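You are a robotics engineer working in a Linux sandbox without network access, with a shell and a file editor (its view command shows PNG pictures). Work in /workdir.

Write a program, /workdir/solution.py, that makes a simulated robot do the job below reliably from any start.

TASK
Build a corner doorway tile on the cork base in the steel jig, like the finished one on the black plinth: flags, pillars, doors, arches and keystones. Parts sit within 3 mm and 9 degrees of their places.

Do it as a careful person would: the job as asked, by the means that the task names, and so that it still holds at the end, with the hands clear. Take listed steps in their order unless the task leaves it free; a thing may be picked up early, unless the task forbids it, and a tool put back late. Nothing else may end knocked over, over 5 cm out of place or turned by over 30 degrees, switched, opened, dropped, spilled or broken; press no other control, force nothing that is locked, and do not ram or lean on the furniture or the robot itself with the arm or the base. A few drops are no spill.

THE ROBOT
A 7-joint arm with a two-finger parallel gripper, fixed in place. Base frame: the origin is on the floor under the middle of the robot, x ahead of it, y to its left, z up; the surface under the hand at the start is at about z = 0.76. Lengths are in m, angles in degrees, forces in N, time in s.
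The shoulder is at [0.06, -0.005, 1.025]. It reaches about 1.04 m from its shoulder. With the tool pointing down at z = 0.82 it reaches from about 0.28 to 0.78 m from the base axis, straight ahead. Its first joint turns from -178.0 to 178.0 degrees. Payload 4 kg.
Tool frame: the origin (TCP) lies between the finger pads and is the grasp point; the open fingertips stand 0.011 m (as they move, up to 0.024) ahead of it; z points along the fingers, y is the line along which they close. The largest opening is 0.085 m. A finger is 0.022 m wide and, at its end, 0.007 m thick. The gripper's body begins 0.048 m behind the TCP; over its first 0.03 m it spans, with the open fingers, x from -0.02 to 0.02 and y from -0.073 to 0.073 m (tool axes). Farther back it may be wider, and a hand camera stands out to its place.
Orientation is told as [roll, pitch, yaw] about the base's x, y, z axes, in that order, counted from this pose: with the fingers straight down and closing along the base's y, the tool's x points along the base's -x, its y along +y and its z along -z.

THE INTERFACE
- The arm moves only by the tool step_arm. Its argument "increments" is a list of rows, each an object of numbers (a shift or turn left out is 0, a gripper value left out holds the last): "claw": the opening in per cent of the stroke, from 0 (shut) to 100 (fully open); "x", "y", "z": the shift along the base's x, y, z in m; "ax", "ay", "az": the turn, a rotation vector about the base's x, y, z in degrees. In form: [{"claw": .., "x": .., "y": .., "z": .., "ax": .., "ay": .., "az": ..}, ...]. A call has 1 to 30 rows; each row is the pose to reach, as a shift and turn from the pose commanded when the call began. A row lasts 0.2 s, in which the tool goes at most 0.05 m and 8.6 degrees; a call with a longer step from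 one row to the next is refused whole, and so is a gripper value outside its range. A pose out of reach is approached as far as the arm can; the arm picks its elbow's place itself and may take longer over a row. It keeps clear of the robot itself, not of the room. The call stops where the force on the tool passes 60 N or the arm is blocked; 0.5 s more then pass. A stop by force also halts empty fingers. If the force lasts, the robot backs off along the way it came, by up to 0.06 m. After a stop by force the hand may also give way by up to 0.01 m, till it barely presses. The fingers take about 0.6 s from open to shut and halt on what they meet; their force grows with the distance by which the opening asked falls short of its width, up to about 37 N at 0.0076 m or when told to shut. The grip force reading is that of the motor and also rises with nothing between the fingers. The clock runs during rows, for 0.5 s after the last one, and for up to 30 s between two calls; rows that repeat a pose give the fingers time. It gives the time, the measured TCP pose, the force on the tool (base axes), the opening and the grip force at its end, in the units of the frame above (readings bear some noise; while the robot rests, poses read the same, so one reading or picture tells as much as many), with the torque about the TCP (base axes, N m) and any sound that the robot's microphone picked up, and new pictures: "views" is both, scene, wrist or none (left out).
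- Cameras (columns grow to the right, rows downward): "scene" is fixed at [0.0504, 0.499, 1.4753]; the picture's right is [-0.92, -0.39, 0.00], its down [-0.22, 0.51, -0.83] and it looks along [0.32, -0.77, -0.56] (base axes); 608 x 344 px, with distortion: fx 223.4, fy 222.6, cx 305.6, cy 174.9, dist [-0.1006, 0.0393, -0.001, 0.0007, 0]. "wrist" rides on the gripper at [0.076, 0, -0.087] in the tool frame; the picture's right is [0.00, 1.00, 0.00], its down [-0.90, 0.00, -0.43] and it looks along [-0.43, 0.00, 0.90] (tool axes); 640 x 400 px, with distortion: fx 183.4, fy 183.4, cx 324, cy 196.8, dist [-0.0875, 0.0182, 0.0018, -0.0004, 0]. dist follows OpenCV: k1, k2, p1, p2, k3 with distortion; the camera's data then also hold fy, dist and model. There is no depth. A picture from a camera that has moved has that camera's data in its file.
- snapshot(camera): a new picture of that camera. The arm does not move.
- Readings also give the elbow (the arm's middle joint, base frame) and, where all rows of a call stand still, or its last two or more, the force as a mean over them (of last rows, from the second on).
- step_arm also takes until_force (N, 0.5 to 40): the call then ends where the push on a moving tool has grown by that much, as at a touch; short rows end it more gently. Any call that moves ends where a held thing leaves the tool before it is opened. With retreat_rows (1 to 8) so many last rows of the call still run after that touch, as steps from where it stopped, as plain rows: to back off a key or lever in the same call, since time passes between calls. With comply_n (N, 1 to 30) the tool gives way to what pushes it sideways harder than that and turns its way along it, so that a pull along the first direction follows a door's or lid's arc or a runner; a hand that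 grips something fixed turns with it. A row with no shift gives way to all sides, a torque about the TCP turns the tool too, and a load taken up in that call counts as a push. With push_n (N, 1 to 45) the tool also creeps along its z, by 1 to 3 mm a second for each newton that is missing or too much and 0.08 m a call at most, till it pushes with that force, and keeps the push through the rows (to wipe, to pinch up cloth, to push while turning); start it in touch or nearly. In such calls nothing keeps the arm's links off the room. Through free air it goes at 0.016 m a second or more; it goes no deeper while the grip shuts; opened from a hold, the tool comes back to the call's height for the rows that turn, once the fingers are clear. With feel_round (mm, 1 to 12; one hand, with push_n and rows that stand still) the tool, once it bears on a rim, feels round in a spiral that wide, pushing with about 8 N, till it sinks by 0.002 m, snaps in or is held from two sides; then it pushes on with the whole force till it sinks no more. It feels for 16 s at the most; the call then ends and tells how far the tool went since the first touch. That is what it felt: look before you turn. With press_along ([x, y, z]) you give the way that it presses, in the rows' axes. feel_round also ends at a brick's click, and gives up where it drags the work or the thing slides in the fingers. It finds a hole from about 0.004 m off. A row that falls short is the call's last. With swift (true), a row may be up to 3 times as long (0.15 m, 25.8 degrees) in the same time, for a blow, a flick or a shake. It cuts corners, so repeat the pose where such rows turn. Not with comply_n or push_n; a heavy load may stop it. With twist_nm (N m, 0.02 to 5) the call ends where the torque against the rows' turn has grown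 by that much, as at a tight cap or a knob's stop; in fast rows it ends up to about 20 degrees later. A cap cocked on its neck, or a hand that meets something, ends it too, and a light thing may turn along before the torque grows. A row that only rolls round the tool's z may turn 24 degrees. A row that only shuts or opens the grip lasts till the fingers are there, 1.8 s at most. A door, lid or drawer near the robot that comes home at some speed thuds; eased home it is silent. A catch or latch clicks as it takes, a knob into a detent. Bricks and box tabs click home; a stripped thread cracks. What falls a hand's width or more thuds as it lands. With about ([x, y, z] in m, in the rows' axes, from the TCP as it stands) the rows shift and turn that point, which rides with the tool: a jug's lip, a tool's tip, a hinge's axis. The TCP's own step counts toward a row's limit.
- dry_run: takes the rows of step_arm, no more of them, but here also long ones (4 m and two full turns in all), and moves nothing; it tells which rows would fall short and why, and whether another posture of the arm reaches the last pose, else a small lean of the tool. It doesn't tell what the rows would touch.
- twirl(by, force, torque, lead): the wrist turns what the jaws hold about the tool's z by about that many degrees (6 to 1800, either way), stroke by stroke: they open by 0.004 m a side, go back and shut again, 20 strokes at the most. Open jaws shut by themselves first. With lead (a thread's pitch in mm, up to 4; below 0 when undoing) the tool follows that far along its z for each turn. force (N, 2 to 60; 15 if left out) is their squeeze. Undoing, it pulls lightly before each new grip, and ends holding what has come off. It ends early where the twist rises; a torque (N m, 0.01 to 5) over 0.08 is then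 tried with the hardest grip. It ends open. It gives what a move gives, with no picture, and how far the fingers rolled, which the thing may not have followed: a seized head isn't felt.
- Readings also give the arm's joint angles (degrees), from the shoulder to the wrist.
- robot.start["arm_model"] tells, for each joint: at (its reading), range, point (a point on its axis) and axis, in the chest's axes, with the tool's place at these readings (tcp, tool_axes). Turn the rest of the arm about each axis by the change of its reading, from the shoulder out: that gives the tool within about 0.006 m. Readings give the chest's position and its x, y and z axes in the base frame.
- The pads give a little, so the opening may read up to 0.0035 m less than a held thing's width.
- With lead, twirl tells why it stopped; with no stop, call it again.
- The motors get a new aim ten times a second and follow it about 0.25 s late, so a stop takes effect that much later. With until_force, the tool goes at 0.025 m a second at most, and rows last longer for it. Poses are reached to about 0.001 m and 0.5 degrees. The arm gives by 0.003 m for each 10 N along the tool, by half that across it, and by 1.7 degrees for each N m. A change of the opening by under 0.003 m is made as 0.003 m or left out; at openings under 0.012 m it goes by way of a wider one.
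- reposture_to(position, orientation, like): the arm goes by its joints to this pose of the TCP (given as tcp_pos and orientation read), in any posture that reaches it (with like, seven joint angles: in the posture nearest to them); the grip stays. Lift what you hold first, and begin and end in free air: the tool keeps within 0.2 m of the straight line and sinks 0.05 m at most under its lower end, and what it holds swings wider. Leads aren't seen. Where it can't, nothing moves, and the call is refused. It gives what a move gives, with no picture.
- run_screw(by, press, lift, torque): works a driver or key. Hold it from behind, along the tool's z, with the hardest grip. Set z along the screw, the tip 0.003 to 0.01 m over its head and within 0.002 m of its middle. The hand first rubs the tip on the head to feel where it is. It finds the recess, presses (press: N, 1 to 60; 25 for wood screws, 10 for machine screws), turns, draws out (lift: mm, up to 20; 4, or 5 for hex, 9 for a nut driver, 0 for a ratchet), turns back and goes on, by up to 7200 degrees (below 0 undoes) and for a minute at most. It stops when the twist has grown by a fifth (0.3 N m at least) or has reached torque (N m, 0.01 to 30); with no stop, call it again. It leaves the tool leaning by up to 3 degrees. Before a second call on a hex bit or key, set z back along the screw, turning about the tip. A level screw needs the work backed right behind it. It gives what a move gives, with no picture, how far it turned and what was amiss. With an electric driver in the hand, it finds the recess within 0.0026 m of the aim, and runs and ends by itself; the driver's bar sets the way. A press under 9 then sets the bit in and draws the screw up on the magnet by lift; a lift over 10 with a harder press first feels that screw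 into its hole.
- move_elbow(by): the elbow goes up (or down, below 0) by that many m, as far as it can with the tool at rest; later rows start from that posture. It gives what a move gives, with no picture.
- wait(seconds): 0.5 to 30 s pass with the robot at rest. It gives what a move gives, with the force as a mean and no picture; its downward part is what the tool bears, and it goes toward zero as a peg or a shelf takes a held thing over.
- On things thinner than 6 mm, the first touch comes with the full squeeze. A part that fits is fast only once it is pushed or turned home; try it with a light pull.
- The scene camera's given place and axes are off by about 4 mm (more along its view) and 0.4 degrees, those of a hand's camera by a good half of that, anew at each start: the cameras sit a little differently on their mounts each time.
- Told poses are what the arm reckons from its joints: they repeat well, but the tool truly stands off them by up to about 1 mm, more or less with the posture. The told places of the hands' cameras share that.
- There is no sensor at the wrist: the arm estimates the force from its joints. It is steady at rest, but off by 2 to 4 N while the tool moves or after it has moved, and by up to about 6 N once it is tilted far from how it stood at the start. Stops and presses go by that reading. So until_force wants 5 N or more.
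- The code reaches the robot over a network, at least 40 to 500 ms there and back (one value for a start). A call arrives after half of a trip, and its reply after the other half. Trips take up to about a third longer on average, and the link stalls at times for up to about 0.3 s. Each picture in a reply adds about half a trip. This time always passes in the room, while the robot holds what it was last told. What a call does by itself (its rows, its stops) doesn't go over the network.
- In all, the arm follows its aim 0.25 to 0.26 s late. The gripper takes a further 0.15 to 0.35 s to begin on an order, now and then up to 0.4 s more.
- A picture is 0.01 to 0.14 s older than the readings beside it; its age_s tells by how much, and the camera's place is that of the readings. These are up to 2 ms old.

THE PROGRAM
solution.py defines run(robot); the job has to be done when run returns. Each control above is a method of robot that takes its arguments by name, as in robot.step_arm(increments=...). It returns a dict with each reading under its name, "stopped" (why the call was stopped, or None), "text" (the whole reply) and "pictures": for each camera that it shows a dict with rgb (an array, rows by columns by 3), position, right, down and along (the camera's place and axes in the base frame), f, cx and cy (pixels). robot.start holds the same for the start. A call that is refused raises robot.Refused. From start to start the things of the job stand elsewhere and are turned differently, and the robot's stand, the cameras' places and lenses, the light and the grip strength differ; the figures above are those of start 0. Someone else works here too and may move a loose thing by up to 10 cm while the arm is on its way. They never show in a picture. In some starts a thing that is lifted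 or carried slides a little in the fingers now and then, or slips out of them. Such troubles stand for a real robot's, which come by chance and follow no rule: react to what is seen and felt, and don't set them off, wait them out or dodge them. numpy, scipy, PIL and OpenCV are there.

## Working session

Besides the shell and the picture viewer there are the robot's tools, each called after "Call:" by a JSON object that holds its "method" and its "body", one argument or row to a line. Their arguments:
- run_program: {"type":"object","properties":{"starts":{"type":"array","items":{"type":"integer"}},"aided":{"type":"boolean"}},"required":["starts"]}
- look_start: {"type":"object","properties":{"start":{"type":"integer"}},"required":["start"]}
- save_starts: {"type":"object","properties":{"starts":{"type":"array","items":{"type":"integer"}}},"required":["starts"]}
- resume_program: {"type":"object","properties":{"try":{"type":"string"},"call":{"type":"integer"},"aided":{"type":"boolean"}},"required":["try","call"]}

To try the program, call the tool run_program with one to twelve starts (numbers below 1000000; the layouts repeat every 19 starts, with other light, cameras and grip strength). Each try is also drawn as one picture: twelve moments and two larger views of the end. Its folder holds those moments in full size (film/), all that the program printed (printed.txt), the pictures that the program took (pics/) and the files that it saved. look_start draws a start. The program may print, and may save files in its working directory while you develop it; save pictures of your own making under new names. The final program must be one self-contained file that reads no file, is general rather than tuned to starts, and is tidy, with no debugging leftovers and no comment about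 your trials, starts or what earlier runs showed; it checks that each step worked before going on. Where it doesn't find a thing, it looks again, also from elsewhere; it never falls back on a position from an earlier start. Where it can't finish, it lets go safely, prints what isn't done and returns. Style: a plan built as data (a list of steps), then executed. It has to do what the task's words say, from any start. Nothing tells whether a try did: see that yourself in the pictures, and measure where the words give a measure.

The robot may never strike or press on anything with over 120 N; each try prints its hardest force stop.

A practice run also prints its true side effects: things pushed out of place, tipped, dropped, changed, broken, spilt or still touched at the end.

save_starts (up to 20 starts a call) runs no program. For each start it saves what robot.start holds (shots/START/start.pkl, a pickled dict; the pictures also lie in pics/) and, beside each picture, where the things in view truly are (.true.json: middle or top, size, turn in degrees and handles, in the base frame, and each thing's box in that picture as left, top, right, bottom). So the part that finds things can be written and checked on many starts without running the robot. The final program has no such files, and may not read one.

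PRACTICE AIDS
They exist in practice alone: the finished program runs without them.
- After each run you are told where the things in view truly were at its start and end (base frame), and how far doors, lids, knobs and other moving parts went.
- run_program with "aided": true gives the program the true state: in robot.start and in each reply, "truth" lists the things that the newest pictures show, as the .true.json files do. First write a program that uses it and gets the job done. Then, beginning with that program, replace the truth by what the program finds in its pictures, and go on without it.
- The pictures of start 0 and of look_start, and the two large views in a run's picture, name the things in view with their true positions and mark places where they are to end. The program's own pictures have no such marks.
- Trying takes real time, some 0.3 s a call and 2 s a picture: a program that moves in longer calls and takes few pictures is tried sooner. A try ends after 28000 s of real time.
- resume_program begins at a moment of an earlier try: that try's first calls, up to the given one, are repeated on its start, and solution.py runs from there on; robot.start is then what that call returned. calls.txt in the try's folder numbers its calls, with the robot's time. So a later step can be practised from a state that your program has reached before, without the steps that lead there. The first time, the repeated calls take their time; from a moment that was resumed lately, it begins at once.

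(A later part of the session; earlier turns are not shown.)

```bash
cd /workdir; cat src/e_arm.py src/f_grasps.py
```

```text
# ---------------------------------------------------------------- the arm

DOWN = np.diag([-1.0, 1.0, -1.0])
UPPER_ARM, FOREARM, WRIST = 420.8, 314.3, 309.5


class Surprise(Exception):
    """Things are not as they were believed to be."""


class Stuck(Exception):
    """There is no way to go on."""


def facing(yaw):
    """Fingers down, the camera's side towards a heading."""
    return rz(yaw + 180) @ DOWN


def posture(pose):
    """The joint angles for a tool pose with the elbow straight up."""
    w = pose.p - WRIST * pose.R[:, 2] - SHOULDER
    q4 = math.acos(np.clip((w @ w - UPPER_ARM ** 2 - FOREARM ** 2) / (2 * UPPER_ARM * FOREARM), -1, 1))
    q2 = math.atan2(math.hypot(w[0], w[1]), w[2]) - math.atan2(FOREARM * math.sin(q4), UPPER_ARM + FOREARM * math.cos(q4))
    q1, q2, q4 = heading(w), math.degrees(q2), math.degrees(q4)
    m = ry(-q2 - q4) @ rz(-q1) @ pose.R @ rz(180)
    return np.array([q1, q2, 0, q4, -heading(m[:, 2]), math.degrees(math.acos(np.clip(m[2, 2], -1, 1))), -heading([-m[2, 0], m[2, 1]])])


def blend(start, goal, share, place):
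    """A pose at a place, turned part of the way from start to goal without passing the last joint's stop."""
    lean = turn_between(np.eye(3), aligning(start.R[:, 2], goal.R[:, 2]))
    pose = Pose(place, turn(share * lean) @ start.R)
    roll = (1 - share) * posture(start)[6] + share * posture(goal)[6]
    return Pose(place, pose.R @ rz(posture(pose)[6] - roll))


def strain(*poses):
    """How awkward poses are for the arm; infinite if one is out of reach."""
    total = 0.0
    for q in map(posture, poses):
        if not (14 < q[3] < 138 and abs(q[4]) < 95 and 22 < q[5] < 112 and abs(q[6]) < 166):
            return math.inf
        total += (max(0, 45 - q[3]) / 30) ** 2 + (max(0, 45 - q[5]) / 20) ** 2 + (q[4] / 100) ** 4 + (q[6] / 160) ** 4
    return total / len(poses)


def within_reach(pose):
    """The pose, brought nearer or farther if it has to be."""
    outward = unit((pose.p - SHOULDER) * FLAT)
    nearby = (pose.shifted(shift * outward) for shift in sorted(range(-400, 300, 10), key=abs))
    return next((other for other in nearby if strain(other) < math.inf), pose)


def between(start, goal, pace):
    """Poses along the straight line to goal."""
    for count in itertools.count(max(1, math.ceil(length(goal.p - start.p) / pace))):
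        poses = [blend(start, goal, s, start.p + (goal.p - start.p) * s) for s in np.linspace(0, 1, count + 1)]
        if all(length(turn_between(a.R, b.R)) <= 8 for a, b in zip(poses, poses[1:])) or count > 80:
            return poses[1:]


class Arm:
    def __init__(self, robot):
        self.robot, self.camera = robot, Camera()
        told = told_pose(robot.start['pictures']['wrist']) @ Camera.mount.inverse()
        self.reading_offset = told.p - 1000 * np.array(robot.start['tcp_pos'])
        self.note(robot.start)

    def note(self, reply):
        R = Rotation.from_euler('xyz', reply['orientation'], degrees=True).as_matrix() @ DOWN
        self.pose = Pose(1000 * np.array(reply['tcp_pos']) + self.reading_offset, R)
        self.opening, self.joints = 1000 * reply['grip_width'], reply['joint angles']
        return reply['stopped']

    def move(self, *stops, pace=40, opening=None, guard=None):
        """Go through poses. With a guard, stop where the push has grown by that force, and tell if it did."""
        way = [self.pose]
        for stop in stops:
            way += between(way[-1], stop, pace)
        for first in range(1, len(way), 30):
            leg = way[first:first + 30]
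            changes = [np.r_[(pose.p - self.pose.p) / 1000, turn_between(self.pose.R, pose.R)] for pose in leg]
            rows = [dict(zip(('x', 'y', 'z', 'ax', 'ay', 'az'), change.tolist())) for change in changes]
            if opening is not None:
                rows[0]['claw'] = min(100.0, opening / 0.85)
            stopped = self.note(self.robot.step_arm(increments=rows, **({'until_force': guard} if guard else {})))
            if stopped and guard and 'force' in stopped:
                return True
            if stopped or length(leg[-1].p - self.pose.p) > 15 or length(turn_between(self.pose.R, leg[-1].R)) > 6:
                raise Surprise(stopped or 'the arm fell short')
        return False

    def settle(self, pose):
        """Go gently to a pose, and correct what the arm falls short by."""
        for _ in range(4):
            if self.move(pose, pace=5, guard=9):
                raise Surprise('the hand met something')
            if length((pose.p - self.pose.p)[:2]) < 0.4:
                break

    def rise(self, by):
        self.move(self.pose.shifted(by * UP), pace=20)

    def feel_in(self, width):
        self.note(self.robot.step_arm(increments=[{}, {}], push_n=8, feel_round=width, press_along=[0, 0, -1]))
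        self.rise(2)

    def grip(self, opening):
        self.note(self.robot.step_arm(increments=[{'claw': min(100.0, opening / 0.85)}]))

    def reposture(self, pose):
        angles = Rotation.from_matrix(pose.R @ DOWN).as_euler('xyz', degrees=True)
        self.note(self.robot.reposture_to(position=(pose.p / 1000).tolist(), orientation=angles.tolist(), like=posture(pose).tolist()))

    def look(self):
        picture = Picture(self.robot.snapshot(camera='wrist')['pictures']['wrist'], self.camera, self.opening)
        self.pose = picture.tool
        return picture

    def over(self, point, yaw, height):
        """The pose that holds the camera over a point with the TCP at a height."""
        return within_reach(Pose(at_height(point - facing(yaw) @ self.camera.mount.p, height), facing(yaw)))


# ---------------------------------------------------------------- grasps and ways

class Grasp(namedtuple('Grasp', 'tool width slack')):
    """The tool's pose in a part's frame, the part's width there, and the room left beside each pad."""

    @property
    def opening(self):
        return min(84.0, self.width + 2 * self.slack)


@functools.lru_cache(maxsize=None)
def hand_points(opening):
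    return np.vstack([box_points(spans, 3 if spans[2][1] > -15 else 8) for spans in hand_boxes(opening)])


def way_in(tool):
    """The steepest way down on which the open jaws pass either side of a part."""
    return unit(tool.R[2, 1] * tool.R[:, 1] - UP)


class Terrain:
    """The heights that the hand has to stay above."""

    def __init__(self, chart, bodies, margin, leeway=0):
        self.chart = chart
        self.heights = ndimage.maximum_filter(chart.heights(bodies, leeway), 1 + 2 * round(margin / chart.CELL))

    def gap(self, points):
        return (points[:, 2] - self.heights[self.chart.cells(points)]).min()

    def admits(self, tool, grasp):
        points = np.vstack([tool.apply(hand_points(round(opening))) for opening in (grasp.width, grasp.opening)])
        return all(self.gap(points - back * way_in(tool)) > 0.5 for back in (0, 10, 20, 35))

    def route(self, start, goal, radius):
        """A track that keeps over bare table and away from its edge."""
        chart, every = self.chart, 4
        heights = self.heights - TABLE
        lift = np.maximum(*(ndimage.maximum_filter(heights, round(2 * reach / chart.CELL))[::every, ::every] - free
                            for reach, free in ((radius, 0), (60, 50))))
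        places = chart.places(*np.indices(heights.shape)[:, ::every, ::every])
        edge = chart.CELL * ndimage.distance_transform_edt(chart.table)[::every, ::every]
        out = np.linalg.norm((places - SHOULDER)[..., :2], axis=-1)
        toll = 1 + 3 * (lift > 0) + lift / 8 + np.maximum(0, 90 - edge) / 10 + np.maximum(0, np.abs(out - 500) - 160) / 8
        here, there = (tuple(index // every for index in chart.cells(point)) for point in (start, goal))
        steps = list(itertools.product((-1, 0, 1), repeat=2))
        cost = np.full(toll.shape, np.inf)
        cost[there] = 0
        for _ in range(2 * len(toll)):
            padded = np.pad(cost, 1, constant_values=np.inf)
            options = [np.roll(padded, (-a, -b), (0, 1))[1:-1, 1:-1] + toll * math.hypot(a, b) for a, b in steps]
            cost = np.min(options, axis=0)
        track = [start]
        while here != there:
            a, b = min((step for step in steps if any(step)), key=lambda step: options[steps.index(step)][here])
            here = (here[0] + a, here[1] + b)
            track.append(places[here])
        track = ndimage.gaussian_filter1d(np.array(track), 1.5, axis=0, mode='nearest')
        return np.vstack([start, track[2:-2], goal])

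    def passage(self, start, goal, track, points, margin):
        """Poses 5 mm apart along a track, each high enough for the points that ride with the tool."""
        run = np.r_[0, np.cumsum(np.linalg.norm(np.diff(track[:, :2], axis=0), axis=1) + 1e-6)]
        swing = max(abs(posture(start)[6] - posture(goal)[6]), length(turn_between(start.R, goal.R)))
        shares = np.linspace(0, 1, 2 + int(max(run[-1] / 5, swing / 2.2)))
        xs, ys = (np.interp(shares * run[-1], run, track[:, k]) for k in (0, 1))
        zs = start.p[2] + (goal.p[2] - start.p[2]) * shares
        poses = [blend(start, goal, share, place) for share, place in zip(shares, np.c_[xs, ys, zs])]
        needed = zs + [margin - self.gap(pose.apply(points)) for pose in poses]
        apart = np.abs(np.subtract.outer(*[np.arange(len(poses))] * 2))
        lifts = np.maximum((needed - 6 * np.maximum(apart - 3, 0)).max(1) - zs, 0)
        return [pose.shifted(lift * UP) for pose, lift in zip(poses, lifts)]


def width_along(shape, axis):
    return float(np.ptp(shape.corners @ axis))


def alike(part):
    """The part, and the part turned about if it is then the same."""
    return [part, part.at(part.pose @ Pose(np.zeros(3), rz(180)))][:2 if part.kind in ('door', 'keystone') else 1]


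def seating_grasp(part, step, seat, middle, terrain, slack, failed):
    """The best way to take an upright part so that it can go straight to its seat."""
    options = []
    for body, yaw, half_turn in itertools.product(alike(part), step.hand_yaws, (0, 180)):
        R = facing(yaw + half_turn)
        width = width_along(part.shape, R[:, 1])
        grasp = Grasp(Pose(np.array(step.fingertips) + tip_ahead(width) * UP, R), width, slack)
        take, put = body.pose @ grasp.tool, seat.pose @ grasp.tool
        cost = (strain(take, take.shifted(50 * UP)) + strain(put, Pose(at_height(put.p, TABLE + 165), put.R))
                + abs(posture(take)[6] - posture(put)[6]) / 600 - put.R[:, 0] @ (middle - put.p) / 100)
        if cost < math.inf and is_new(take, failed) and terrain.admits(take, grasp):
            options.append((cost + 5 * (not terrain.admits(put.shifted(30 * UP), grasp)), body, grasp))
    return min(options, key=lambda option: option[0])[1:] if options else None


def is_new(tool, failed):
    return all(length(tool.p - other.p) > 5 or length(turn_between(tool.R, other.R)) > 15 for other in failed)


@functools.lru_cache(maxsize=None)
def grip_patch(kind, index):
    """Points midway between the jaws, one for each square millimetre on which both bear."""
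    shape, axis = SHAPES[kind], np.eye(3)[index]
    along = shape.skin @ axis
    near, far = (shape.skin[side] * (1 - axis) for side in (along < along.min() + 0.6, along > along.max() - 0.6))
    return near[cKDTree(far).query(near)[0] < 0.8] + axis * shape.centre


@functools.lru_cache(maxsize=32)
def turning_grasps(kind, top, slack):
    """Ways to take a part that lies with a direction on top: like grasps with a side to come up, cheapest first."""
    shape, below, options = SHAPES[kind], -np.array(top), []
    for index, closing in enumerate(np.eye(3)):
        if abs(below @ closing) > 0.7:
            continue
        width, patch = width_along(shape, closing), grip_patch(kind, index)
        down = unit(below - closing * (below @ closing))
        across = np.cross(closing, down)
        for lean, sign in itertools.product(np.radians(range(-60, 61, 10)), (1, -1)):
            z = down * math.cos(lean) + across * math.sin(lean)
            R = np.column_stack([np.cross(sign * closing, z), sign * closing, z])
            floor = ((shape.corners - shape.centre) @ down).max() - 11 * abs(math.sin(lean))
            tips = np.array([shape.centre + aside * across + (floor - above) * down
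                             for aside in range(-36, 37, 3) for above in (1.2, 2.5, 4, 6, 8, 11, 15, 20, 26, 33, 41, 50)])
            x, depth = (np.subtract.outer(tips @ axis, patch @ axis) for axis in (R[:, 0], z))
            bears = (np.abs(x) < 11) & (depth > 0.5) & (depth < 30)
            area = bears.sum(1) + 1e-3
            lever = np.linalg.norm(bears @ patch / area[:, None] - shape.balance, axis=1)
            fine = (area > 8) & (tips @ z - (shape.corners @ z).min() < 48)
            places = tips - tip_ahead(width) * z
            for up in shape.rests:
                slants = np.array([angle_between(z, below), angle_between(z, -up)])
                room = places @ up + (hand_points(round(width)) @ (R.T @ up)).min() - (shape.corners @ up).min()
                cost = 5 * quarters(up) + 6 / np.sqrt(area) + lever / 40 + ((slants / 75) ** 2).sum() + 0.3 / np.maximum(room, 0.1)
                usable = [k for k in np.argsort(cost) if fine[k] and room[k] > 1]
                if usable and slants.max() < 73:
                    options.append((cost[usable[0]], [Grasp(Pose(places[k], R), width, slack) for k in usable[:40]], up))
    return [option[1:] for option in sorted(options, key=lambda option: option[0])]


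def quarters(up):
    """How many quarter turns a part with this side up is from upright."""
    return round(angle_between(up, UP) / 90)


def ways_to_take(part, terrain, slack, failed, most_strain=2):
    """The turning grasps that the arm can make where a part lies, each with its side to come up."""
    for grasps, up in turning_grasps(part.kind, tuple(part.pose.R[2].round(4)), slack):
        tools = [part.pose @ grasp.tool for grasp in grasps]
        if strain(tools[0], tools[0].shifted(60 * UP)) < most_strain:
            fitting = (grasp for grasp, tool in zip(grasps, tools) if is_new(tool, failed) and terrain.admits(tool, grasp))
            yield from ((grasp, up) for grasp in itertools.islice(fitting, 1))
```

```bash
cd /workdir; cat src/g_bench.py
```

```text
# ---------------------------------------------------------------- the plan, and what is known of the bench

# place and yaw: the seat, in the jig's frame. hand_yaws and fingertips: the grasp, in the part's frame.
# drop: how far above its seat the part may be let go (the last flag's neighbours stop the fingers).
Step = namedtuple('Step', 'name kind place yaw hand_yaws fingertips drop')
PLAN = [
    Step('inner flag', 'plain flag', (19, -19, 12), 0, (0, 90), (0, 0, 1.8), 1.8),
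    Step('first jamb flag', 'holed flag', (19, 19, 12), -90, (0,), (-8, 0, 1.8), 1.8),
    Step('second jamb flag', 'holed flag', (-19, -19, 12), 90, (90,), (0, 8, 1.8), 1.8),
    Step('corner flag', 'holed flag', (-19, 19, 12), 0, (0,), (-8, 0, 4), 6.5),
    Step('corner pillar', 'pillar', (-28.5, 28.5, 21), 0, (0, 90), (0, 0, 45), 1.8),
    Step('first jamb', 'jamb', (28.5, 28.5, 21), 0, (0,), (0, 0, 22), 1.8),
    Step('second jamb', 'jamb', (-28.5, -28.5, 21), -90, (0,), (0, 0, 22), 1.8),
    Step('first door', 'door', (0, 28.5, 21), 0, (0,), (0, 0, 36), 1.8),
    Step('second door', 'door', (-28.5, 0, 21), -90, (0,), (0, 0, 36), 1.8),
    Step('first arch', 'arch', (8, 28.5, 69), 0, (0,), (8, 0, 8), 1.8),
    Step('second arch', 'arch', (-28.5, -8, 69), -90, (0,), (8, 0, 8), 1.8),
    Step('first keystone', 'keystone', (0, 28.5, 85), 0, (0,), (0, 0, 4), 1.8),
    Step('second keystone', 'keystone', (-28.5, 0, 85), -90, (0,), (0, 0, 4), 1.8),
]
PRESS_POINTS = {'plain flag': (0, 0), 'holed flag': (6, -6), 'arch': (17, 0)}


def is_sure(found, discount=0.0):
    usual = {'door': 0.4, 'keystone': 0.66}.get(found.body.kind, 0.6 if found.body.tilt < 5 else 0.5)
    return found.quality > usual - discount


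def is_steady(body):
    return any(angle_between(body.pose.R[2], up) < 0.1 for up in body.shape.rests)


def find_jig(picture):
    """The jig, up to quarter turns, anywhere in a picture from above."""
    guesses = [lying('jig', rz(yaw), picture.pose.p) for yaw in range(0, 90, 10)]
    guess, _ = match(guesses, shifts_within(480, 4), [picture], [], 4.0)[0]
    return refine(guess, [picture], [], ON_TABLE, (6, 5, 4, 3, 2, 2, 1), 2.0)


class Bench:
    def __init__(self, jig):
        self.jig, self.loose, self.built, self.chart = jig, [], [], None

    def seat(self, step):
        return Body(step.kind, self.jig.pose @ level_pose(*step.place, step.yaw))

    def assembly(self, but=None):
        return [self.jig] + [self.seat(step) for step in self.built if step != but]

    def bodies(self, but=None):
        return self.assembly(but) + [body for body in self.loose if body is not but]

    def replace(self, body, *by):
        self.loose = [other for other in self.loose if other is not body] + list(by)

    def wanted(self):
        return Counter(step.kind for step in PLAN if step not in self.built)

    def missing(self):
        lacking = list(self.wanted() - Counter(body.kind for body in self.loose))
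        return lacking + ['holder'] * ('door' in lacking and not self.holders())

    def holders(self):
        return [body for body in self.loose if body.kind == 'holder']

    def refit_jig(self, views, held=(), freedom=LEVEL):
        crops = [Crop(view, self.jig.centre + 20 * UP, 100, 0.8, self.loose + list(held)) for view in views]
        found = fit(self.assembly(), crops, freedom, (2, 1, 0.5, 0, 0))
        if found.quality < 0.45:
            raise Surprise('the jig is not where it was')
        self.jig = found.body

    def misplacement(self, step, views):
        """The part as it is seen at a seat, and how far it is off in mm and in degrees; only a clear departure counts."""
        seat = self.seat(step)
        crops = [Crop(view, seat.centre, seat.shape.radius + 12, 0.8, self.bodies(but=step)) for view in views]
        still, moved = (fit([seat], crops, ANY_WAY, softnesses) for softnesses in ((), (1.5, 1, 1, 0.5, 0, 0)))
        found = moved if moved.quality > still.quality + 0.04 else still
        return found, length(found.body.centre - seat.centre), length(turn_between(seat.pose.R, found.body.pose.R))

    def reconsider(self, body, views):
        """Fit a loose body anew, against those poses and parts that look most like it."""
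        others = self.bodies(but=body)
        found = refine(body, views, others, ON_TABLE if is_steady(body) else ANY_WAY)
        if views and is_steady(body) and body.kind in FLAGS + ('pillar', 'jamb') and found.quality > 0:
            R, kinds = found.body.pose.R, [kind for kind in FLAGS if kind == body.kind or kind in self.wanted()] if body.kind in FLAGS else [body.kind]
            turns = [rz(yaw) @ flip for yaw in (0, 90, 180, 270) for flip in (np.eye(3), ry(180))]
            rivals = [lying(kind, R @ change, found.body.centre) for kind in kinds for change in turns]
            rivals = [rival for rival in rivals if is_steady(rival)]
            found = max(found, identify(rivals, shifts_within(1, 1), views, others, ON_TABLE, 3), key=merit)
        return found

    def is_seen(self, body, picture):
        """False if the picture is clearly better explained without the body."""
        if picture.shows(body.corners) < 0.9:
            return True
        others = [other for other in self.bodies() if length(other.centre - body.centre) > 0.01]
        without, within = Crop(picture, body.centre, body.shape.radius + 8, 1.2, others).costs([body])
        return within < 1.1 * without + 20

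    def review(self, pictures):
        """Keep only the loose things that new pictures bear out."""
        for body in list(self.loose):
            found = self.reconsider(body, nearest_views(pictures, body.centre))
            self.replace(body, *([found.body] if is_sure(found, 0.1) else []))

    def review_seats(self, views):
        """Strike off parts that have left their seats, and count those that have come to sit in theirs."""
        for step in PLAN:
            if step not in self.built and any(other.kind != step.kind and other not in self.built for other in PLAN[:PLAN.index(step)]):
                continue
            found, off, askew = self.misplacement(step, views)
            if step in self.built and (found.quality < 0 or (found.quality > 0.5 and (off > 4 or askew > 12))):
                self.built.remove(step)
            elif step not in self.built and step.kind in self.missing() and is_sure(found, 0.15) and off < 2.2 and askew < 6:
                self.built.append(step)
        surplus = Counter(body.kind for body in self.loose) - self.wanted() - Counter(['holder'])
        self.loose = [body for body in self.loose if body.kind not in surplus]

    def admit(self, finds):
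        """Take the finds that are sure and still wanted, the best first."""
        for found in sorted(finds, key=lambda found: -found.quality):
            if is_sure(found) and found.body.kind in self.missing() and self.is_free(found.body.centre):
                self.loose.append(found.body)

    def is_free(self, place):
        return all(length((body.centre - place)[:2]) > 14 for body in self.loose)

    def upright_at(self, place, reach, fits, pictures):
        """The best fit of a missing thing that stands about a place, of those whose size fits."""
        guesses = [guess for kind in self.missing() if kind != 'door' and fits(plan_size(kind)) for guess in resting(kind, place, [UP])]
        return self.best_of(guesses, shifts_within(reach, 2), pictures)

    def best_of(self, guesses, shifts, pictures, freedom=ON_TABLE):
        views = nearest_views(pictures, guesses[0].centre) if guesses else []
        return [identify(guesses, shifts, views, self.bodies(), freedom)] if views else []

    def find_doors(self, pictures):
        for holder, side in itertools.product(self.holders(), (-21, 21)):
            door = Body('door', holder.pose @ level_pose(0, side, 5, 0))
            if 'door' in self.missing() and self.is_free(door.centre):
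                found = refine(door, nearest_views(pictures, door.centre), self.bodies(), ON_TABLE, (3, 2, 1, 1, 0.5, 0, 0))
                if is_sure(found, 0.15):
                    self.loose.append(found.body)

    def take_stock(self, pictures):
        """Find the parts as they are laid out, first those that stand alone; give back the finds that are in doubt."""
        self.chart.carve(pictures, self.bodies())
        finds = [found for blob in self.chart.blobs() if length(blob.centre - self.jig.centre) < 520
                 for found in self.upright_at(blob.centre, 14, lambda size: np.all(np.abs(blob.size - size - 10) < 20), pictures)]
        self.admit(finds)
        self.find_doors(pictures)
        self.chart.carve(pictures, self.bodies())
        for blob in self.chart.blobs():
            for place in tiles(blob.places, 32):
                if blob.size[1] < 170 and length(place - self.jig.centre) < 450:
                    finds += self.upright_at(place, 22, lambda size: np.all(size < blob.size + 10), pictures)
        self.admit(finds)
        self.find_doors(pictures)
        return [found.body for found in sorted(finds, key=lambda found: -found.quality) if is_sure(found, 0.25)]

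    def lying_at(self, place, pictures):
        """The best fit of a missing thing that rests on the table about a place, whichever side is up."""
        guesses = [guess for kind in self.missing() for guess in resting(kind, place, SHAPES[kind].rests)]
        return self.best_of(guesses, shifts_within(24, 2), pictures)

    def tumbled_at(self, place, pictures):
        """The best fits of missing parts that lie on or against something about a place."""
        shifts = shifts_within(21, 3, range(-15, 16, 3))
        return [found for kind in self.missing() if kind != 'holder' for found in self.best_of(tumbled(kind, place), shifts, pictures, ANY_WAY)]
```

```bash
cd /workdir; cat src/h_job.py
```

```text
# ---------------------------------------------------------------- doing the job

# (turn of the hand, TCP offset along and across, TCP height above the table) for the views of the jig
CALIBRATION_VIEWS = [(45, -10, 0, 140), (135, -10, 0, 140), (90, -76, 60, 190), (-90, -76, 60, 190),
                     (-135, -10, 0, 140), (-45, -10, 0, 140), (0, -76, 0, 140)]
# (camera's place in the jig's frame, TCP height above the table) for the views of the bench
SURVEY_VIEWS = ([(x, -100, 165) for x in range(-270, 381, 130)] + [(x, 90, 165) for x in range(380, -271, -130)]
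                + [(-190, 0, 260), (60, 0, 260), (310, 0, 260)])
# (straight to the seat?, room beside each pad, room round the hand, leeway on the height of unknown things), best first
WAYS_TO_CHOOSE = [(True, 7, 4, 12), (True, 4, 2, 24), (False, 7, 4, 12), (False, 4, 2, 24), (True, 2.5, 0, 36), (False, 2.5, 0, 36)]


class Job:
    def __init__(self, robot):
        self.arm, self.bench, self.frame = Arm(robot), None, None
        self.held = self.grasp = None
        self.failed = []

    # ---- looking

    def locate_jig(self):
        arm, first = self.arm, heading(self.arm.pose.p - SHOULDER)
        for swing in (0, -40, 40, -80, 80):
            bearing = np.clip(first + swing, -160, 160)
            arm.reposture(Pose(at_height(SHOULDER + rz(bearing) @ X * 450, TABLE + 290), facing(bearing)))
            found = find_jig(arm.look())
            if found.quality > 0.3:
                arm.move(arm.over(found.body.centre, heading(found.body.centre - SHOULDER), TABLE + 220))
                picture = arm.look()
                found = find_jig(picture)
                if found.quality > 0.5:
                    return found.body, picture
        raise Stuck('the jig is not in sight')

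    def measure_jig(self):
        """Find the jig, calibrate the camera on it, and tell by the pegs which way it faces."""
        jig, picture = self.locate_jig()
        pictures, bearing = [picture], heading(jig.centre - SHOULDER)
        for roll, along, across, height in CALIBRATION_VIEWS:
            pose = Pose(at_height(jig.centre + rz(bearing + roll) @ [along, across, 0], TABLE + height), facing(bearing + roll))
            self.arm.move(within_reach(pose))
            pictures.append(self.arm.look())
        jig = calibrate(self.arm.camera, jig, pictures)
        turned = [jig.at(jig.pose @ level_pose(0, 0, 0, yaw)) for yaw in (0, 90, 180, 270)]
        jig = max((refine(body, pictures, [], ON_TABLE, (), 1.0) for body in turned), key=merit).body
        return calibrate(self.arm.camera, jig, pictures), pictures

    def look_from(self, point, bearing, distance, height):
        eye, wrist = point + distance * rz(bearing) @ X, posture(self.arm.pose)[6]
        poses = [Pose(at_height(eye - facing(yaw) @ self.arm.camera.mount.p, height), facing(yaw)) for yaw in bearing + np.arange(-90, 91, 45)]
        self.glide(within_reach(min(poses, key=lambda pose: min(strain(pose), 5 + abs(posture(pose)[6]) / 50) + abs(posture(pose)[6] - wrist) / 200)), 85)
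        return self.arm.look()

    def look_round(self, point):
        outward = heading(point - SHOULDER)
        return [self.look_from(point, outward + bearing, 65, point[2] + 80) for bearing in (-135, -45, 45, 135)]

    def rise_to_overview(self):
        pose = self.arm.over(self.frame.p, heading(self.frame.R[:, 1]), TABLE + 220)
        self.glide(pose, 85)
        if abs(self.arm.joints[2]) > 20:
            self.arm.reposture(self.arm.pose)

    def sweep(self):
        self.rise_to_overview()
        pictures = []
        for x, y, height in SURVEY_VIEWS:
            self.arm.move(self.arm.over(self.frame.apply(np.array([x, y, 0])), heading(self.frame.R[:, 1]), TABLE + height))
            pictures.append(self.arm.look())
        return pictures

    def survey(self):
        """Look the whole bench over, and find every part that is not yet in its place."""
        if self.bench is None or self.bench.chart is None:
            jig, pictures = self.measure_jig()
            self.bench, self.frame = Bench(jig), jig.pose
            bench, sweep = self.bench, self.sweep()
            pictures += sweep
            bench.chart = Chart(self.frame.p, pictures)
            self.find_stock(pictures)
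            bench.chart.first_views, bench.chart.first_known = sweep, bench.bodies()
        else:
            bench, pictures = self.bench, self.sweep()
            self.relocate_jig(pictures)
            bench.review(pictures)
            self.review_tile()
            self.find_strays(pictures)
            if bench.missing():
                self.find_stock(pictures)
        bench.chart.carve(pictures, bench.bodies())

    def review_tile(self):
        views = self.look_round(self.bench.jig.centre + 50 * UP)
        self.bench.refit_jig(views)
        self.bench.review_seats(views)

    def find_stock(self, pictures):
        bench = self.bench
        for body in bench.take_stock(pictures)[:20]:
            if body.kind in bench.missing() and bench.is_free(body.centre):
                close = self.look_round(body.centre)
                bench.admit(bench.upright_at(body.centre, 16, lambda size: True, close))
                bench.find_doors(close)

    def find_strays(self, pictures):
        """Look for missing parts wherever something new shows, on the table first and then on the jig."""
        bench = self.bench
        bench.find_doors(pictures)
        if not bench.missing():
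            return
        places = bench.chart.suspects(pictures, bench.bodies())
        bench.chart.carve(pictures, bench.bodies())
        for place in places + [bench.jig.centre + 10 * UP]:
            if bench.missing() and bench.is_free(place):
                finds = [found for found in bench.lying_at(place, pictures) if is_sure(found, -0.1)]
                if not finds:
                    close = self.look_round(place)
                    finds = bench.lying_at(place, close) + bench.tumbled_at(place, close)
                bench.admit(found for found in finds if not bench.chart.is_old(found))
                bench.find_doors(pictures)

    def relocate_jig(self, pictures):
        bench = self.bench
        bench.jig = lying('jig', bench.jig.pose.R, bench.jig.centre)
        try:
            bench.refit_jig(nearest_views(pictures, bench.jig.centre), freedom=ON_TABLE)
        except Surprise:
            guesses = [lying('jig', rz(yaw) @ bench.jig.pose.R, bench.jig.centre) for yaw in range(-40, 41, 8)]
            guess, _ = match(guesses, shifts_within(120, 4), nearest_views(pictures, bench.jig.centre), [], 4.0)[0]
            bench.jig = refine(guess, nearest_views(pictures, guess.centre), [], ON_TABLE, (5, 4, 3, 2), 2.0).body
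            bench.refit_jig(nearest_views(pictures, guess.centre), freedom=ON_TABLE)

    # ---- moving

    def glide(self, goal, opening):
        """Take the empty hand to a pose, or as low over it as is safe."""
        start = self.arm.pose
        if self.bench.chart is None:
            return self.arm.move(goal, opening=opening)
        terrain = Terrain(self.bench.chart, self.bench.bodies(), 6)
        points = np.vstack([hand_points(round(width)) for width in (opening, self.arm.opening)])
        way = terrain.passage(start, goal, np.array([start.p, goal.p]), points, 12)
        way = [within_reach(pose) for pose in way]
        if length(way[0].p - start.p) > 1:
            self.arm.move(way[0], pace=20)
        self.arm.move(*way[3:-1:3], way[-1], opening=opening)

    def carry(self, goal, margin=12):
        """Bring what is held over a pose of the tool, low over the table and round what stands on it."""
        start, terrain = self.arm.pose, Terrain(self.bench.chart, self.bench.bodies(), 4)
        points = np.vstack([hand_points(round(self.grasp.width)), self.held.pose.apply(self.held.shape.skin[::5])])
        radius = max(np.linalg.norm((self.held.corners @ pose.R.T)[:, :2], axis=1).max() for pose in (start, goal)) + 8
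        level = Pose(at_height(goal.p, min(goal.p[2], start.p[2])), goal.R)
        for track in (terrain.route(start.p, goal.p, radius), np.array([start.p, goal.p])):
            way = terrain.passage(Pose(at_height(start.p, level.p[2]), start.R), level, track, points, margin)
            if strain(*way) < math.inf:
                break
        self.arm.move(*way[:-1:3], way[-1], pace=20)
        self.check_grip()

    # ---- handling parts

    def check_grip(self):
        if abs(self.arm.opening - self.grasp.width) > 3.2:
            raise Surprise(f'the {self.held.kind} is not in the fingers as it should be')

    def take(self, part, grasp):
        arm, bench = self.arm, self.bench
        tool = part.pose @ grasp.tool
        inward = way_in(tool)
        above = part.corners[:, 2].max() + 12 - tool.apply(hand_points(round(grasp.opening)))[:, 2].min()
        ready = tool.shifted(above / inward[2] * inward)
        plumb = aligning(tool.R[:, 2], -UP) @ tool.R
        overhead = Pose(at_height(part.centre - plumb @ Camera.mount.p, part.corners[:, 2].max() + 45), plumb)
        aside = 60 * plumb[:, 1]
        pictures = []
        self.failed.append(tool)
        for pose in map(within_reach, (overhead.shifted(aside), overhead.shifted(-aside), ready)):
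            if strain(pose) < math.inf:
                self.glide(pose, grasp.opening)
                pictures.append(arm.look())
        found = bench.reconsider(part, nearest_views(pictures, part.centre))
        if not is_sure(found, 0.15):
            raise Surprise(f'the {part.kind} is not where it was')
        bench.replace(part, found.body)
        if found.body.kind != part.kind or length(found.body.centre - part.centre) > 4 or length(turn_between(part.pose.R, found.body.pose.R)) > 8:
            self.failed.pop()
            return False
        part, tool = found.body, found.body.pose @ grasp.tool
        arm.settle(tool.shifted((above - 6) / inward[2] * inward))
        if arm.move(tool, pace=5, guard=7):
            if length(arm.pose.p - tool.p) > 2.5:
                raise Surprise(f'the fingers met something at the {part.kind}')
            arm.rise(0.7)
        arm.grip(0)
        hold = arm.pose.inverse() @ part.pose
        R = aligning(hold.R @ grasp.tool.R[:, 1], Y) @ hold.R
        self.grasp, self.held = grasp, part.at(Pose(hold.apply(part.shape.centre) * [1, 0, 1] - R @ part.shape.centre, R))
        try:
            self.check_grip()
        except Surprise:
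            self.release()
            raise
        self.failed.pop()
        bench.replace(part)
        return True

    def in_hand(self):
        return self.held.at(self.arm.pose @ self.held.pose)

    def measure_hold(self, picture):
        self.check_grip()
        tool = self.arm.pose
        pivot = tool.apply(UP * (tip_ahead(self.grasp.width) - (3 if self.held.kind in FLAGS else 10)))
        part = as_held(self.in_hand(), pivot, way_in(tool), picture, self.bench.bodies())
        self.held = part.at(tool.inverse() @ part.pose)

    def release(self):
        arm, part = self.arm, self.in_hand()
        arm.grip(min(self.grasp.opening, max(self.grasp.width, arm.opening) + 8))
        self.held = None
        depth = part.corners[:, 2].max() - arm.pose.apply(hand_points(round(arm.opening)))[:, 2].min()
        arm.move(arm.pose.shifted(-way_in(arm.pose) * (max(depth, 0) + 12)), pace=10)

    def insert(self, step):
        """Lower the held part onto its seat, feeling it in where it catches; False if it has to be taken anew."""
        arm, bench = self.arm, self.bench
        for spiral in (1.5, 2.0, 2.5):
            self.carry(bench.seat(step).pose @ self.held.pose.inverse(), 12 if step.kind in FLAGS else 18)
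            picture = arm.look()
            bench.refit_jig([picture], [self.in_hand()])
            self.measure_hold(picture)
            seat = bench.seat(step)
            goal = seat.pose @ self.held.pose.inverse()
            if angle_between(goal.R[:, 2], -UP) > 9:
                return False
            arm.settle(goal.shifted((self.in_hand().centre - seat.centre)[2] * UP))
            arm.move(arm.pose.shifted((goal.p[2] - 2.5 - arm.pose.p[2]) * UP), pace=5, guard=6)
            self.check_grip()
            if arm.pose.p[2] - goal.p[2] > step.drop:
                arm.feel_in(spiral)
                self.check_grip()
            off = arm.pose.p - goal.p
            if off[2] < max(step.drop + 0.7, 3.5) and length(off[:2]) < 3.5:
                self.release()
                return True
            arm.rise(10)
        return False

    def leads_on(self, part, step, terrain):
        """Whether a part that lay so could go to its seat, or be turned a quarter nearer to upright."""
        if part.tilt < 0.1:
            return bool(seating_grasp(part, step, self.bench.seat(step), self.bench.jig.centre, terrain, 7, []))
        nearer = itertools.takewhile(lambda way: quarters(way[1]) < quarters(part.pose.R[2]), ways_to_take(part, terrain, 7, []))
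        return any(angle_between(grasp.tool.R[:, 2], -up) < 63 for grasp, up in nearer)

    def free_spot(self, part, start, grasp, up, terrain, step):
        """Where to put a part down with a side up, from the tool's pose that holds it, so that it can be taken again."""
        chart, bench, hold = self.bench.chart, self.bench, part.pose.inverse() @ start
        room, edge = (chart.CELL * ndimage.distance_transform_edt(mask)[::15, ::15] for mask in (terrain.heights <= TABLE, chart.table))
        places = chart.places(*np.indices(chart.table.shape)[:, ::15, ::15])
        out, way = (np.linalg.norm((places - point)[..., :2], axis=-1) for point in (SHOULDER, part.centre))
        way = way + np.linalg.norm((places - bench.jig.centre)[..., :2], axis=-1)
        among_tools = self.frame.inverse().apply(places)[..., 1] - 20
        cost = way / 10 + np.maximum(0, [75 - room, 100 - edge, np.abs(out - 520) - 90, among_tools]).sum(0)
        cost[(room < part.shape.radius + 8) | (edge < 50)] = np.inf
        for index in np.argsort(cost, axis=None)[:min(60, np.isfinite(cost).sum())]:
            targets = resting(part.kind, places.reshape(-1, 3)[index], [up], 20)
            tools = [target.pose @ hold for target in targets]
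            costs = [strain(tool, tool.shifted(60 * UP)) + abs(posture(tool)[6] - posture(start)[6]) / 400 for tool in tools]
            for k in np.argsort(costs)[:np.isfinite(costs).sum()]:
                lift = max(2, TABLE + 1 - tools[k].apply(hand_points(round(grasp.opening)))[:, 2].min())
                if lift < 8 and terrain.admits(tools[k].shifted(lift * UP), grasp) and (step is None or (
                        strain(*between(start.shifted(30 * UP), tools[k].shifted(30 * UP), 40)) < math.inf
                        and self.leads_on(targets[k], step, terrain))):
                    return targets[k]
        return None

    def set_down(self, target, blind=False):
        arm = self.arm
        self.carry(target.pose @ self.held.pose.inverse(), 40 if blind else 14)
        if not blind:
            self.measure_hold(arm.look())
        goal = target.pose @ self.held.pose.inverse()
        arm.move(Pose(at_height(goal.p, max(arm.pose.p[2], goal.p[2] + 8)), goal.R), pace=20)
        arm.move(goal.shifted(-(15 if blind else 6) * UP), pace=5, guard=5)
        self.check_grip()
        self.release()
        self.bench.loose.append(target)

    def put_aside(self, step=None):
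        """Put the held part down on a clear spot, as nearly as can be the way up that it is."""
        part, terrain = self.in_hand(), Terrain(self.bench.chart, self.bench.bodies(), 4)
        ups = [up for up in part.shape.rests if angle_between(part.pose.R @ up, UP) < 60]
        for up, then in itertools.product(sorted(ups, key=lambda up: -up @ part.pose.R[2]), (step, None)):
            target = self.free_spot(part, self.arm.pose, self.grasp, up, terrain, then)
            if target is not None:
                return self.set_down(target, blind=step is None)
        self.arm.move(self.arm.pose.shifted((TABLE - part.corners[:, 2].min()) * UP), pace=5, guard=5)
        self.release()

    def let_go(self):
        """Free the hand and raise it."""
        if self.held is not None and self.arm.opening > 2.5:
            self.grasp = self.grasp._replace(width=self.arm.opening)
            self.put_aside()
        self.held = None
        self.arm.rise(max(1, TABLE + 130 - self.arm.pose.p[2]))

    def choose(self, step):
        """A part for a step, its grasp, and where it has to be put down first if it can't go straight in."""
        bench, seat = self.bench, self.bench.seat(step)
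        parts = sorted((body for body in bench.loose if body.kind == step.kind), key=lambda body: length(body.centre - bench.jig.centre))
        if not parts:
            raise Surprise(f'no {step.kind} is in sight')
        if length((parts[0].centre - bench.jig.centre)[:2]) < 70:
            parts = parts[:1]
        for (straight_in, slack, margin, leeway), part in itertools.product(WAYS_TO_CHOOSE, parts):
            terrain, ground = (Terrain(bench.chart, bench.bodies(but=part), *room) for room in ((margin, leeway), (4, 0)))
            if straight_in:
                direct = part.tilt < 0.1 and seating_grasp(part, step, seat, bench.jig.centre, terrain, slack, self.failed)
                if direct:
                    return part, *direct, None
                continue
            for grasp, up in ways_to_take(part, terrain, slack, self.failed, 14 / slack):
                target = self.free_spot(part, part.pose @ grasp.tool, grasp, up, ground, step)
                if target is not None:
                    return part, part, grasp, target
        if not self.failed:
            raise Stuck(f'the {step.kind} lies where the fingers cannot take it')
        self.failed.clear()
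        return self.choose(step)

    def press(self, step):
        """Push a part that hangs above its seat home with the shut fingers."""
        seat = self.bench.seat(step)
        spot = seat.pose.apply(np.array([*PRESS_POINTS.get(step.kind, (0, 0)), seat.shape.high[2]]))
        tool = min((Pose(spot + tip_ahead(0) * UP, seat.pose.R @ facing(yaw)) for yaw in (0, 180)), key=strain)
        self.glide(tool.shifted(20 * UP), 0)
        self.arm.move(tool.shifted(-3 * UP), pace=5, guard=12)
        self.arm.rise(20)

    def confirm(self, step):
        """See that the part sits in its place, and that nothing else has moved."""
        bench, seat = self.bench, self.bench.seat(step)
        bench.built.append(step)
        for presses_left in (2, 1, 0):
            views = [self.look_from(seat.centre, heading(bench.jig.pose.R[:, 0]) + bearing, 70, seat.centre[2] + 70) for bearing in (-90, 0)]
            bench.refit_jig(views)
            found, off, askew = bench.misplacement(step, views)
            rise = (found.body.centre - bench.seat(step).centre)[2]
            if not (presses_left and is_sure(found, 0.3) and off < 6 and rise > 1.3):
                break
            self.press(step)
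        if not is_sure(found, 0.3) or off > 2.6 or askew > 8:
            bench.built.remove(step)
            raise Surprise(f'the {step.name} does not sit right')
        self.failed.clear()
        if not self.left_to_do():
            self.review_tile()
            if self.left_to_do():
                raise Surprise('a part has left its place')
            return
        self.rise_to_overview()
        picture = self.arm.look()
        if not all(bench.is_seen(body, picture) for body in bench.loose):
            raise Surprise('a loose part has moved')

    def attempt(self, step):
        known, part, grasp, target = self.choose(step)
        self.bench.replace(known, part)
        if not self.take(part, grasp):
            return
        if target is not None:
            self.set_down(target)
        elif self.insert(step):
            self.confirm(step)
        else:
            self.put_aside(step)

    def left_to_do(self):
        return [step for step in PLAN if self.bench is None or step not in self.bench.built]

    def build(self):
        attempts, unsure = Counter(), True
        while self.left_to_do():
            step = self.left_to_do()[0]
            attempts[step] += 1
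            if attempts[step] > 16:
                raise Stuck(f'the {step.name} failed again and again')
            try:
                if unsure:
                    self.let_go()
                    self.survey()
                    unsure = False
                else:
                    self.attempt(step)
            except (Surprise, self.arm.robot.Refused) as what:
                print(f'{step.name}: {what}')
                unsure = True


def run(robot):
    job = Job(robot)
    try:
        job.build()
    except Exception as why:
        print(f'Stopped: {why}.')
    for _ in range(3):
        try:
            job.let_go()
            break
        except (Surprise, robot.Refused) as what:
            print(f'Letting go: {what}')
    undone = [step.name for step in job.left_to_do()]
    print('Not done: ' + ', '.join(undone) if undone else 'The tile is built.')
```

```bash
cd /workdir; cat src/d_search.py
```

```text
# ---------------------------------------------------------------- finding things

def nearest_views(pictures, point, count=4):
    around_point = point + 15 * np.vstack([np.eye(3), -np.eye(3)])
    showing = [picture for picture in pictures if picture.shows(around_point) > 0.8]
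    return sorted(showing, key=lambda picture: length(picture.pose.p - point))[:count]


def refine(body, views, others, freedom, softnesses=(2, 1, 1, 0.5, 0, 0), step=0.8):
    return fit([body], [Crop(view, body.centre, body.shape.radius + 12, step, others) for view in views], freedom, softnesses)


def resting(kind, place, rests, every=15):
    return [lying(kind, rz(yaw) @ aligning(up, UP), place) for up in rests for yaw in range(0, 360, every)]


def tumbled(kind, centre, every=20):
    """A body in attitudes spread evenly over all that there are."""
    count = int(41250 / every ** 2)
    ups = [ry(math.degrees(math.acos(1 - (2 * k + 1) / count))) @ rz(137.5 * k) for k in range(count)]
    return [Body(kind, Pose(centre - rz(yaw) @ R @ SHAPES[kind].centre, rz(yaw) @ R)) for R in ups for yaw in range(0, 360, every)]


def shifts_within(reach, pitch, heights=(0,)):
    steps = np.arange(-reach, reach + 0.1, pitch)
    return np.array(list(itertools.product(steps, steps, heights)))


def match(guesses, shifts, pictures, others, step):
    """Slide a drawing of each guess over the pictures; give the guesses at their best shifts, best first."""
    centre = np.mean([guess.centre for guess in guesses], axis=0)
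    size = max(guess.shape.radius + length(guess.centre - centre) for guess in guesses) + 3 * step
    reach = np.linalg.norm(shifts, axis=1).max()
    costs = np.zeros((2, len(guesses), len(shifts)), np.float32)
    for picture in pictures:
        crop, stencil = Crop(picture, centre, size + reach, step, others), Crop(picture, centre, size, step)
        plain = features(blur(crop.behind.colour, crop.blur + 0.5))
        seen = features(blur(crop.seen, 0.5))
        seen, plain = np.where(crop.valid[..., None], seen, plain) * TRUST, plain * TRUST
        energy, unexplained = (seen ** 2).sum(2), ((seen - plain) ** 2).sum(2)
        places = (crop.project(centre + shifts) - stencil.half).T[::-1]
        for k, guess in enumerate(guesses):
            layer = stencil.draw(stencil.behind, [guess])
            own, ring = layer.near > 0, grow(layer.near > 0, 2)
            drawn = features(blur(layer.colour, crop.blur + 0.5)) * TRUST * own[..., None]
            inside, outside = np.float32(own), np.float32(ring & ~own)
            rim, body = (cv2.matchTemplate(unexplained, mask, cv2.TM_CCORR) for mask in (outside, inside))
            left = cv2.matchTemplate(energy, inside, cv2.TM_CCORR) - 2 * cv2.matchTemplate(seen, drawn, cv2.TM_CCORR) + (drawn ** 2).sum()
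            for row, cost in enumerate((left + rim, body + rim)):
                costs[row, k] += ndimage.map_coordinates(cost, places, order=1, mode='nearest')
    shares = (costs[0] + 1) / (costs[1] + 1)
    return [(guesses[k].at(guesses[k].pose.shifted(shifts[shares[k].argmin()])), shares[k].min()) for k in np.argsort(shares.min(1))]


TRUST = np.float32([0.6, 1.0])


def identify(guesses, shifts, views, others, freedom, keep=6):
    """The best fit that comes of the few most promising of many guesses."""
    chosen = []
    for guess, share in match(guesses, shifts, views[:3], others, 1.6):
        if share > 0.75 or len(chosen) == keep:
            break
        if all(guess.kind != other.kind or length(turn_between(guess.pose.R, other.pose.R)) > 35 for other in chosen):
            chosen.append(guess)
    rough = sorted((refine(guess, views[:3], others, freedom, (3, 2, 1, 1), 1.3) for guess in chosen), key=merit, reverse=True)
    fine = [refine(found.body, views, others, freedom, (1, 0.5, 0, 0)) for found in rough[:1 + keep // 3]]
    return max(fine, key=merit, default=Fit(guesses[:1], 0.0, 0.0))


def merit(found):
    return found.quality * abs(found.gain) ** 0.25


def as_held(part, pivot, down, picture, others):
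    """The part where it is seen to have slid or pivoted between the pads; only a clear change counts."""
    axis, flag = picture.tool.R[:, 1], part.kind in FLAGS
    freedom = np.array([np.r_[down, 0, 0, 0], np.r_[np.cross(axis, part.centre - pivot), axis]]).T
    guesses = [part.at(part.pose.twisted(np.r_[0, 0, 0, angle * axis], pivot)) for angle in np.radians(range(-24, 25, 3))]
    likely = [guess for guess, _ in match(guesses, np.outer(np.arange(-3, 12 if flag else 24), down), [picture], others, 1.0)[:4]]
    crops = [Crop(picture, part.centre + 8 * down, part.shape.radius + 18, 0.5, others)]
    still = fit([part], crops, freedom, ())

    def benefit(found):
        change = length(found.body.centre - part.centre) / 300 + length(turn_between(part.pose.R, found.body.pose.R)) / 300
        return min(found.quality - still.quality, (found.gain - still.gain) / (abs(found.gain) + 100)) - change

    best = max((fit([start], crops, freedom, (1.5, 1, 0.5, 0, 0, 0)) for start in [part] + likely), key=benefit)
    return best.body if benefit(best) > (0.07 if flag else 0.035) else part


def beyond(now, before):
    """How far features lie outside all that another picture shows at and next to each pixel."""
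    kernel = np.ones((3, 3))
    return np.linalg.norm(np.maximum(0, np.maximum(now - cv2.dilate(before, kernel), cv2.erode(before, kernel) - now)), axis=2)


Blob = namedtuple('Blob', 'centre size places')


class Chart:
    """The table from above: where it ends, and how high the things on it stand that have no model."""
    CELL, SIZE, LEVELS, TALLEST = 2.0, 600, np.arange(3.0, 130, 6), 128

    def __init__(self, centre, pictures):
        self.origin = centre[:2] - self.CELL * self.SIZE / 2
        votes = np.zeros((2, self.SIZE, self.SIZE))
        for picture in pictures:
            crop, bare, _ = self.read(picture, [])
            votes += [self.warp(crop, bare, 0), self.warp(crop, crop.valid, 0)]
        labels, _ = ndimage.label(~grow(votes[0] < np.maximum(2, 0.8 * votes[1]), 3))
        sizes = np.bincount(labels.ravel())[1:]
        mat = self.places(*np.nonzero(np.isin(labels, 1 + np.flatnonzero(sizes > 0.1 * sizes.max()))))
        self.table = grow(self.cover(mat), 3)
        self.unseen = ~grow(self.cover(np.vstack([mat, SHOULDER])), 3)
        self.clear, self.odd = np.zeros((2, len(self.LEVELS), self.SIZE, self.SIZE), np.uint8)
        self.clutter = np.float32(self.TALLEST * self.table)
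        self.first_views, self.first_known = [], []

    def cells(self, points):
        """Row and column indices under points."""
        cells = np.clip(np.rint((points[..., :2] - self.origin) / self.CELL).astype(int), 0, self.SIZE - 1)
        return cells[..., 1], cells[..., 0]

    def places(self, rows, columns):
        return np.stack([self.origin[0] + self.CELL * columns, self.origin[1] + self.CELL * rows, TABLE + 0.0 * rows], -1)

    def cover(self, points):
        outline = cv2.convexHull(np.int32(np.rint((points[:, :2] - self.origin) / self.CELL)))
        return cv2.fillConvexPoly(np.zeros((self.SIZE, self.SIZE), np.uint8), outline, 1) > 0

    def warp(self, crop, image, height, flags=cv2.WARP_INVERSE_MAP):
        """What a crop that looks straight down shows behind each cell at a height."""
        a, b, c = crop.project(self.places(np.array([0, 0, 1]), np.array([0, 1, 0])) + height * UP)
        size = (self.SIZE, self.SIZE) if flags else crop.valid.shape
        warped = cv2.warpAffine(np.float32(image), np.column_stack([b - a, c - a, a]), size, flags=flags)
        return warped > 0 if image.dtype == bool else warped

    @staticmethod
    def read(picture, known):
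        """A view straight down, where it shows bare mat, and where something that isn't known."""
        height = picture.pose.p[2] - TABLE
        crop = Crop(picture, at_height(picture.pose.p, TABLE), 0.84 * height, height / 170, known)
        bright, warm = np.moveaxis(blur(crop.seen, 0.8), -1, 0)
        bare = (np.abs(warm) < 0.03 + 0.045 * bright) & (bright < 1.6) & (bright > 0.35)
        unknown = crop.valid & ~grow(crop.behind.near > 0, 3)
        return crop, bare & unknown, ~bare & unknown

    def carve(self, pictures, known):
        """Whatever no picture looks through to the bare mat may be solid; what is out of view stays as it was."""
        self.clear[:] = self.odd[:] = 0
        views = np.zeros_like(self.clear[0])
        for picture in pictures:
            crop, bare, strange = self.read(picture, known)
            on_table = self.warp(crop, ~grow(~self.table, 2), 0, flags=0)
            bare = ~grow(~bare, 1) & on_table
            views += self.warp(crop, crop.valid, self.LEVELS[0])
            for k, height in enumerate(self.LEVELS):
                self.clear[k] += self.warp(crop, bare, height)
                self.odd[k] += self.warp(crop, strange & on_table, height)
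        solid = np.logical_and.accumulate(self.clear == 0)
        occupied = ndimage.binary_opening(solid[0] & (self.odd[0] >= 2), iterations=2) | (solid[0] & (views < 2) & (self.clutter > 0))
        self.clutter = np.float32(occupied * np.minimum(solid.sum(0) * 6 + 3, np.where(self.clutter > 0, self.clutter, self.TALLEST)))

    def blobs(self):
        solid = ((self.odd[1:4] >= 2) & (self.odd[1:4] >= 4 * np.int16(self.clear[1:4]))).any(0) & self.table
        labels, _ = ndimage.label(ndimage.binary_opening(solid, iterations=2))
        for k, box in enumerate(ndimage.find_objects(labels), 1):
            rows, columns = np.nonzero(labels[box] == k)
            places = self.places(rows + box[0].start, columns + box[1].start)
            centre, size, _ = cv2.minAreaRect(np.float32(places[:, :2]))
            yield Blob(at_height(centre, TABLE), np.sort(size), places)

    def novelty(self, picture, first, known):
        """A view straight down, and how far it is from both the known bodies and the first view from there."""
        crop, _, strange = self.read(picture, known)
        now = features(blur(crop.seen, 0.7))
        novelty = np.where(crop.behind.near > 0, beyond(now, crop.expected(crop.behind, 0.7 * crop.step)), 3 * strange)
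        old = self.read(first, self.first_known)[0]
        change = beyond(now, features(blur(old.seen, 0.7)))
        vacated = (old.behind.near > 0) & (crop.behind.near == 0)
        return crop, blur(np.float32(np.minimum(np.minimum(novelty, 3), np.where(vacated, 3, change))), 1.0)

    def is_old(self, found):
        """Whether a find is only something that lay there from the first."""
        views = nearest_views(self.first_views, found.body.centre)
        return refine(found.body, views, self.first_known, ON_TABLE, ()).quality > max(0.2, found.quality - 0.25)

    def suspects(self, pictures, known):
        """The places where most views show something new, the plainest first."""
        levels = self.LEVELS[:18]
        total, count = np.zeros((2, len(levels), self.SIZE, self.SIZE), np.float32)
        for picture, first in zip(pictures, self.first_views):
            crop, novelty = self.novelty(picture, first, known)
            for k, height in enumerate(levels):
                open_view = self.warp(crop, crop.valid & (crop.behind.near * (crop.frame.p[2] - TABLE - height) < 1), height)
                total[k] += self.warp(crop, novelty, height) * open_view
                count[k] += open_view
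        top = ndimage.maximum_filter(self.heights(known, 0) - TABLE, 7)
        scores = total / (count + 0.7) * (levels[:, None, None] < top + 16) * self.table
        score = blur(scores.max(0), 1.5)
        places = []
        while len(places) < 6 and score.max() > 0.5:
            peak = np.unravel_index(score.argmax(), score.shape)
            labels, _ = ndimage.label(score > 0.6 * score[peak])
            rows, columns = np.nonzero(labels == labels[peak])
            near = np.hypot(rows - peak[0], columns - peak[1]) < 70 / self.CELL
            rows, columns = rows[near], columns[near]
            profile = scores[:, rows, columns].sum(1)
            places.append((score[rows, columns].sum(), self.places(rows, columns).mean(0) + UP * np.average(levels, weights=profile ** 4)))
            score[grow(self.cover(self.places(rows, columns)), 4)] = 0
        return [place for _, place in sorted(places, key=lambda weighed: -weighed[0])]

    def heights(self, bodies, leeway):
        """How high each cell is built up with these bodies; carving overrates the clutter, low things most, so it gets some leeway."""
        clutter = self.clutter - np.float32(np.where(self.clutter < 60, leeway, min(leeway, 10)))
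        heights = np.where(self.unseen, np.float32(160), np.maximum(clutter, 0)) + TABLE
        for body in bodies:
            for corners, _ in body.shape.pieces:
                corners = body.pose.apply(corners)
                np.maximum(heights, corners[:, 2].max(), out=heights, where=self.cover(corners))
        return heights


def plan_size(kind):
    return np.sort(np.ptp(SHAPES[kind].corners[:, :2], axis=0))


def tiles(places, pitch):
    """The middles of the squares that these places fill."""
    _, tile, counts = np.unique(np.floor((places - places.min(0)) / pitch), axis=0, return_inverse=True, return_counts=True)
    return [places[tile == k].mean(0) for k in np.flatnonzero(counts > 12)]
```

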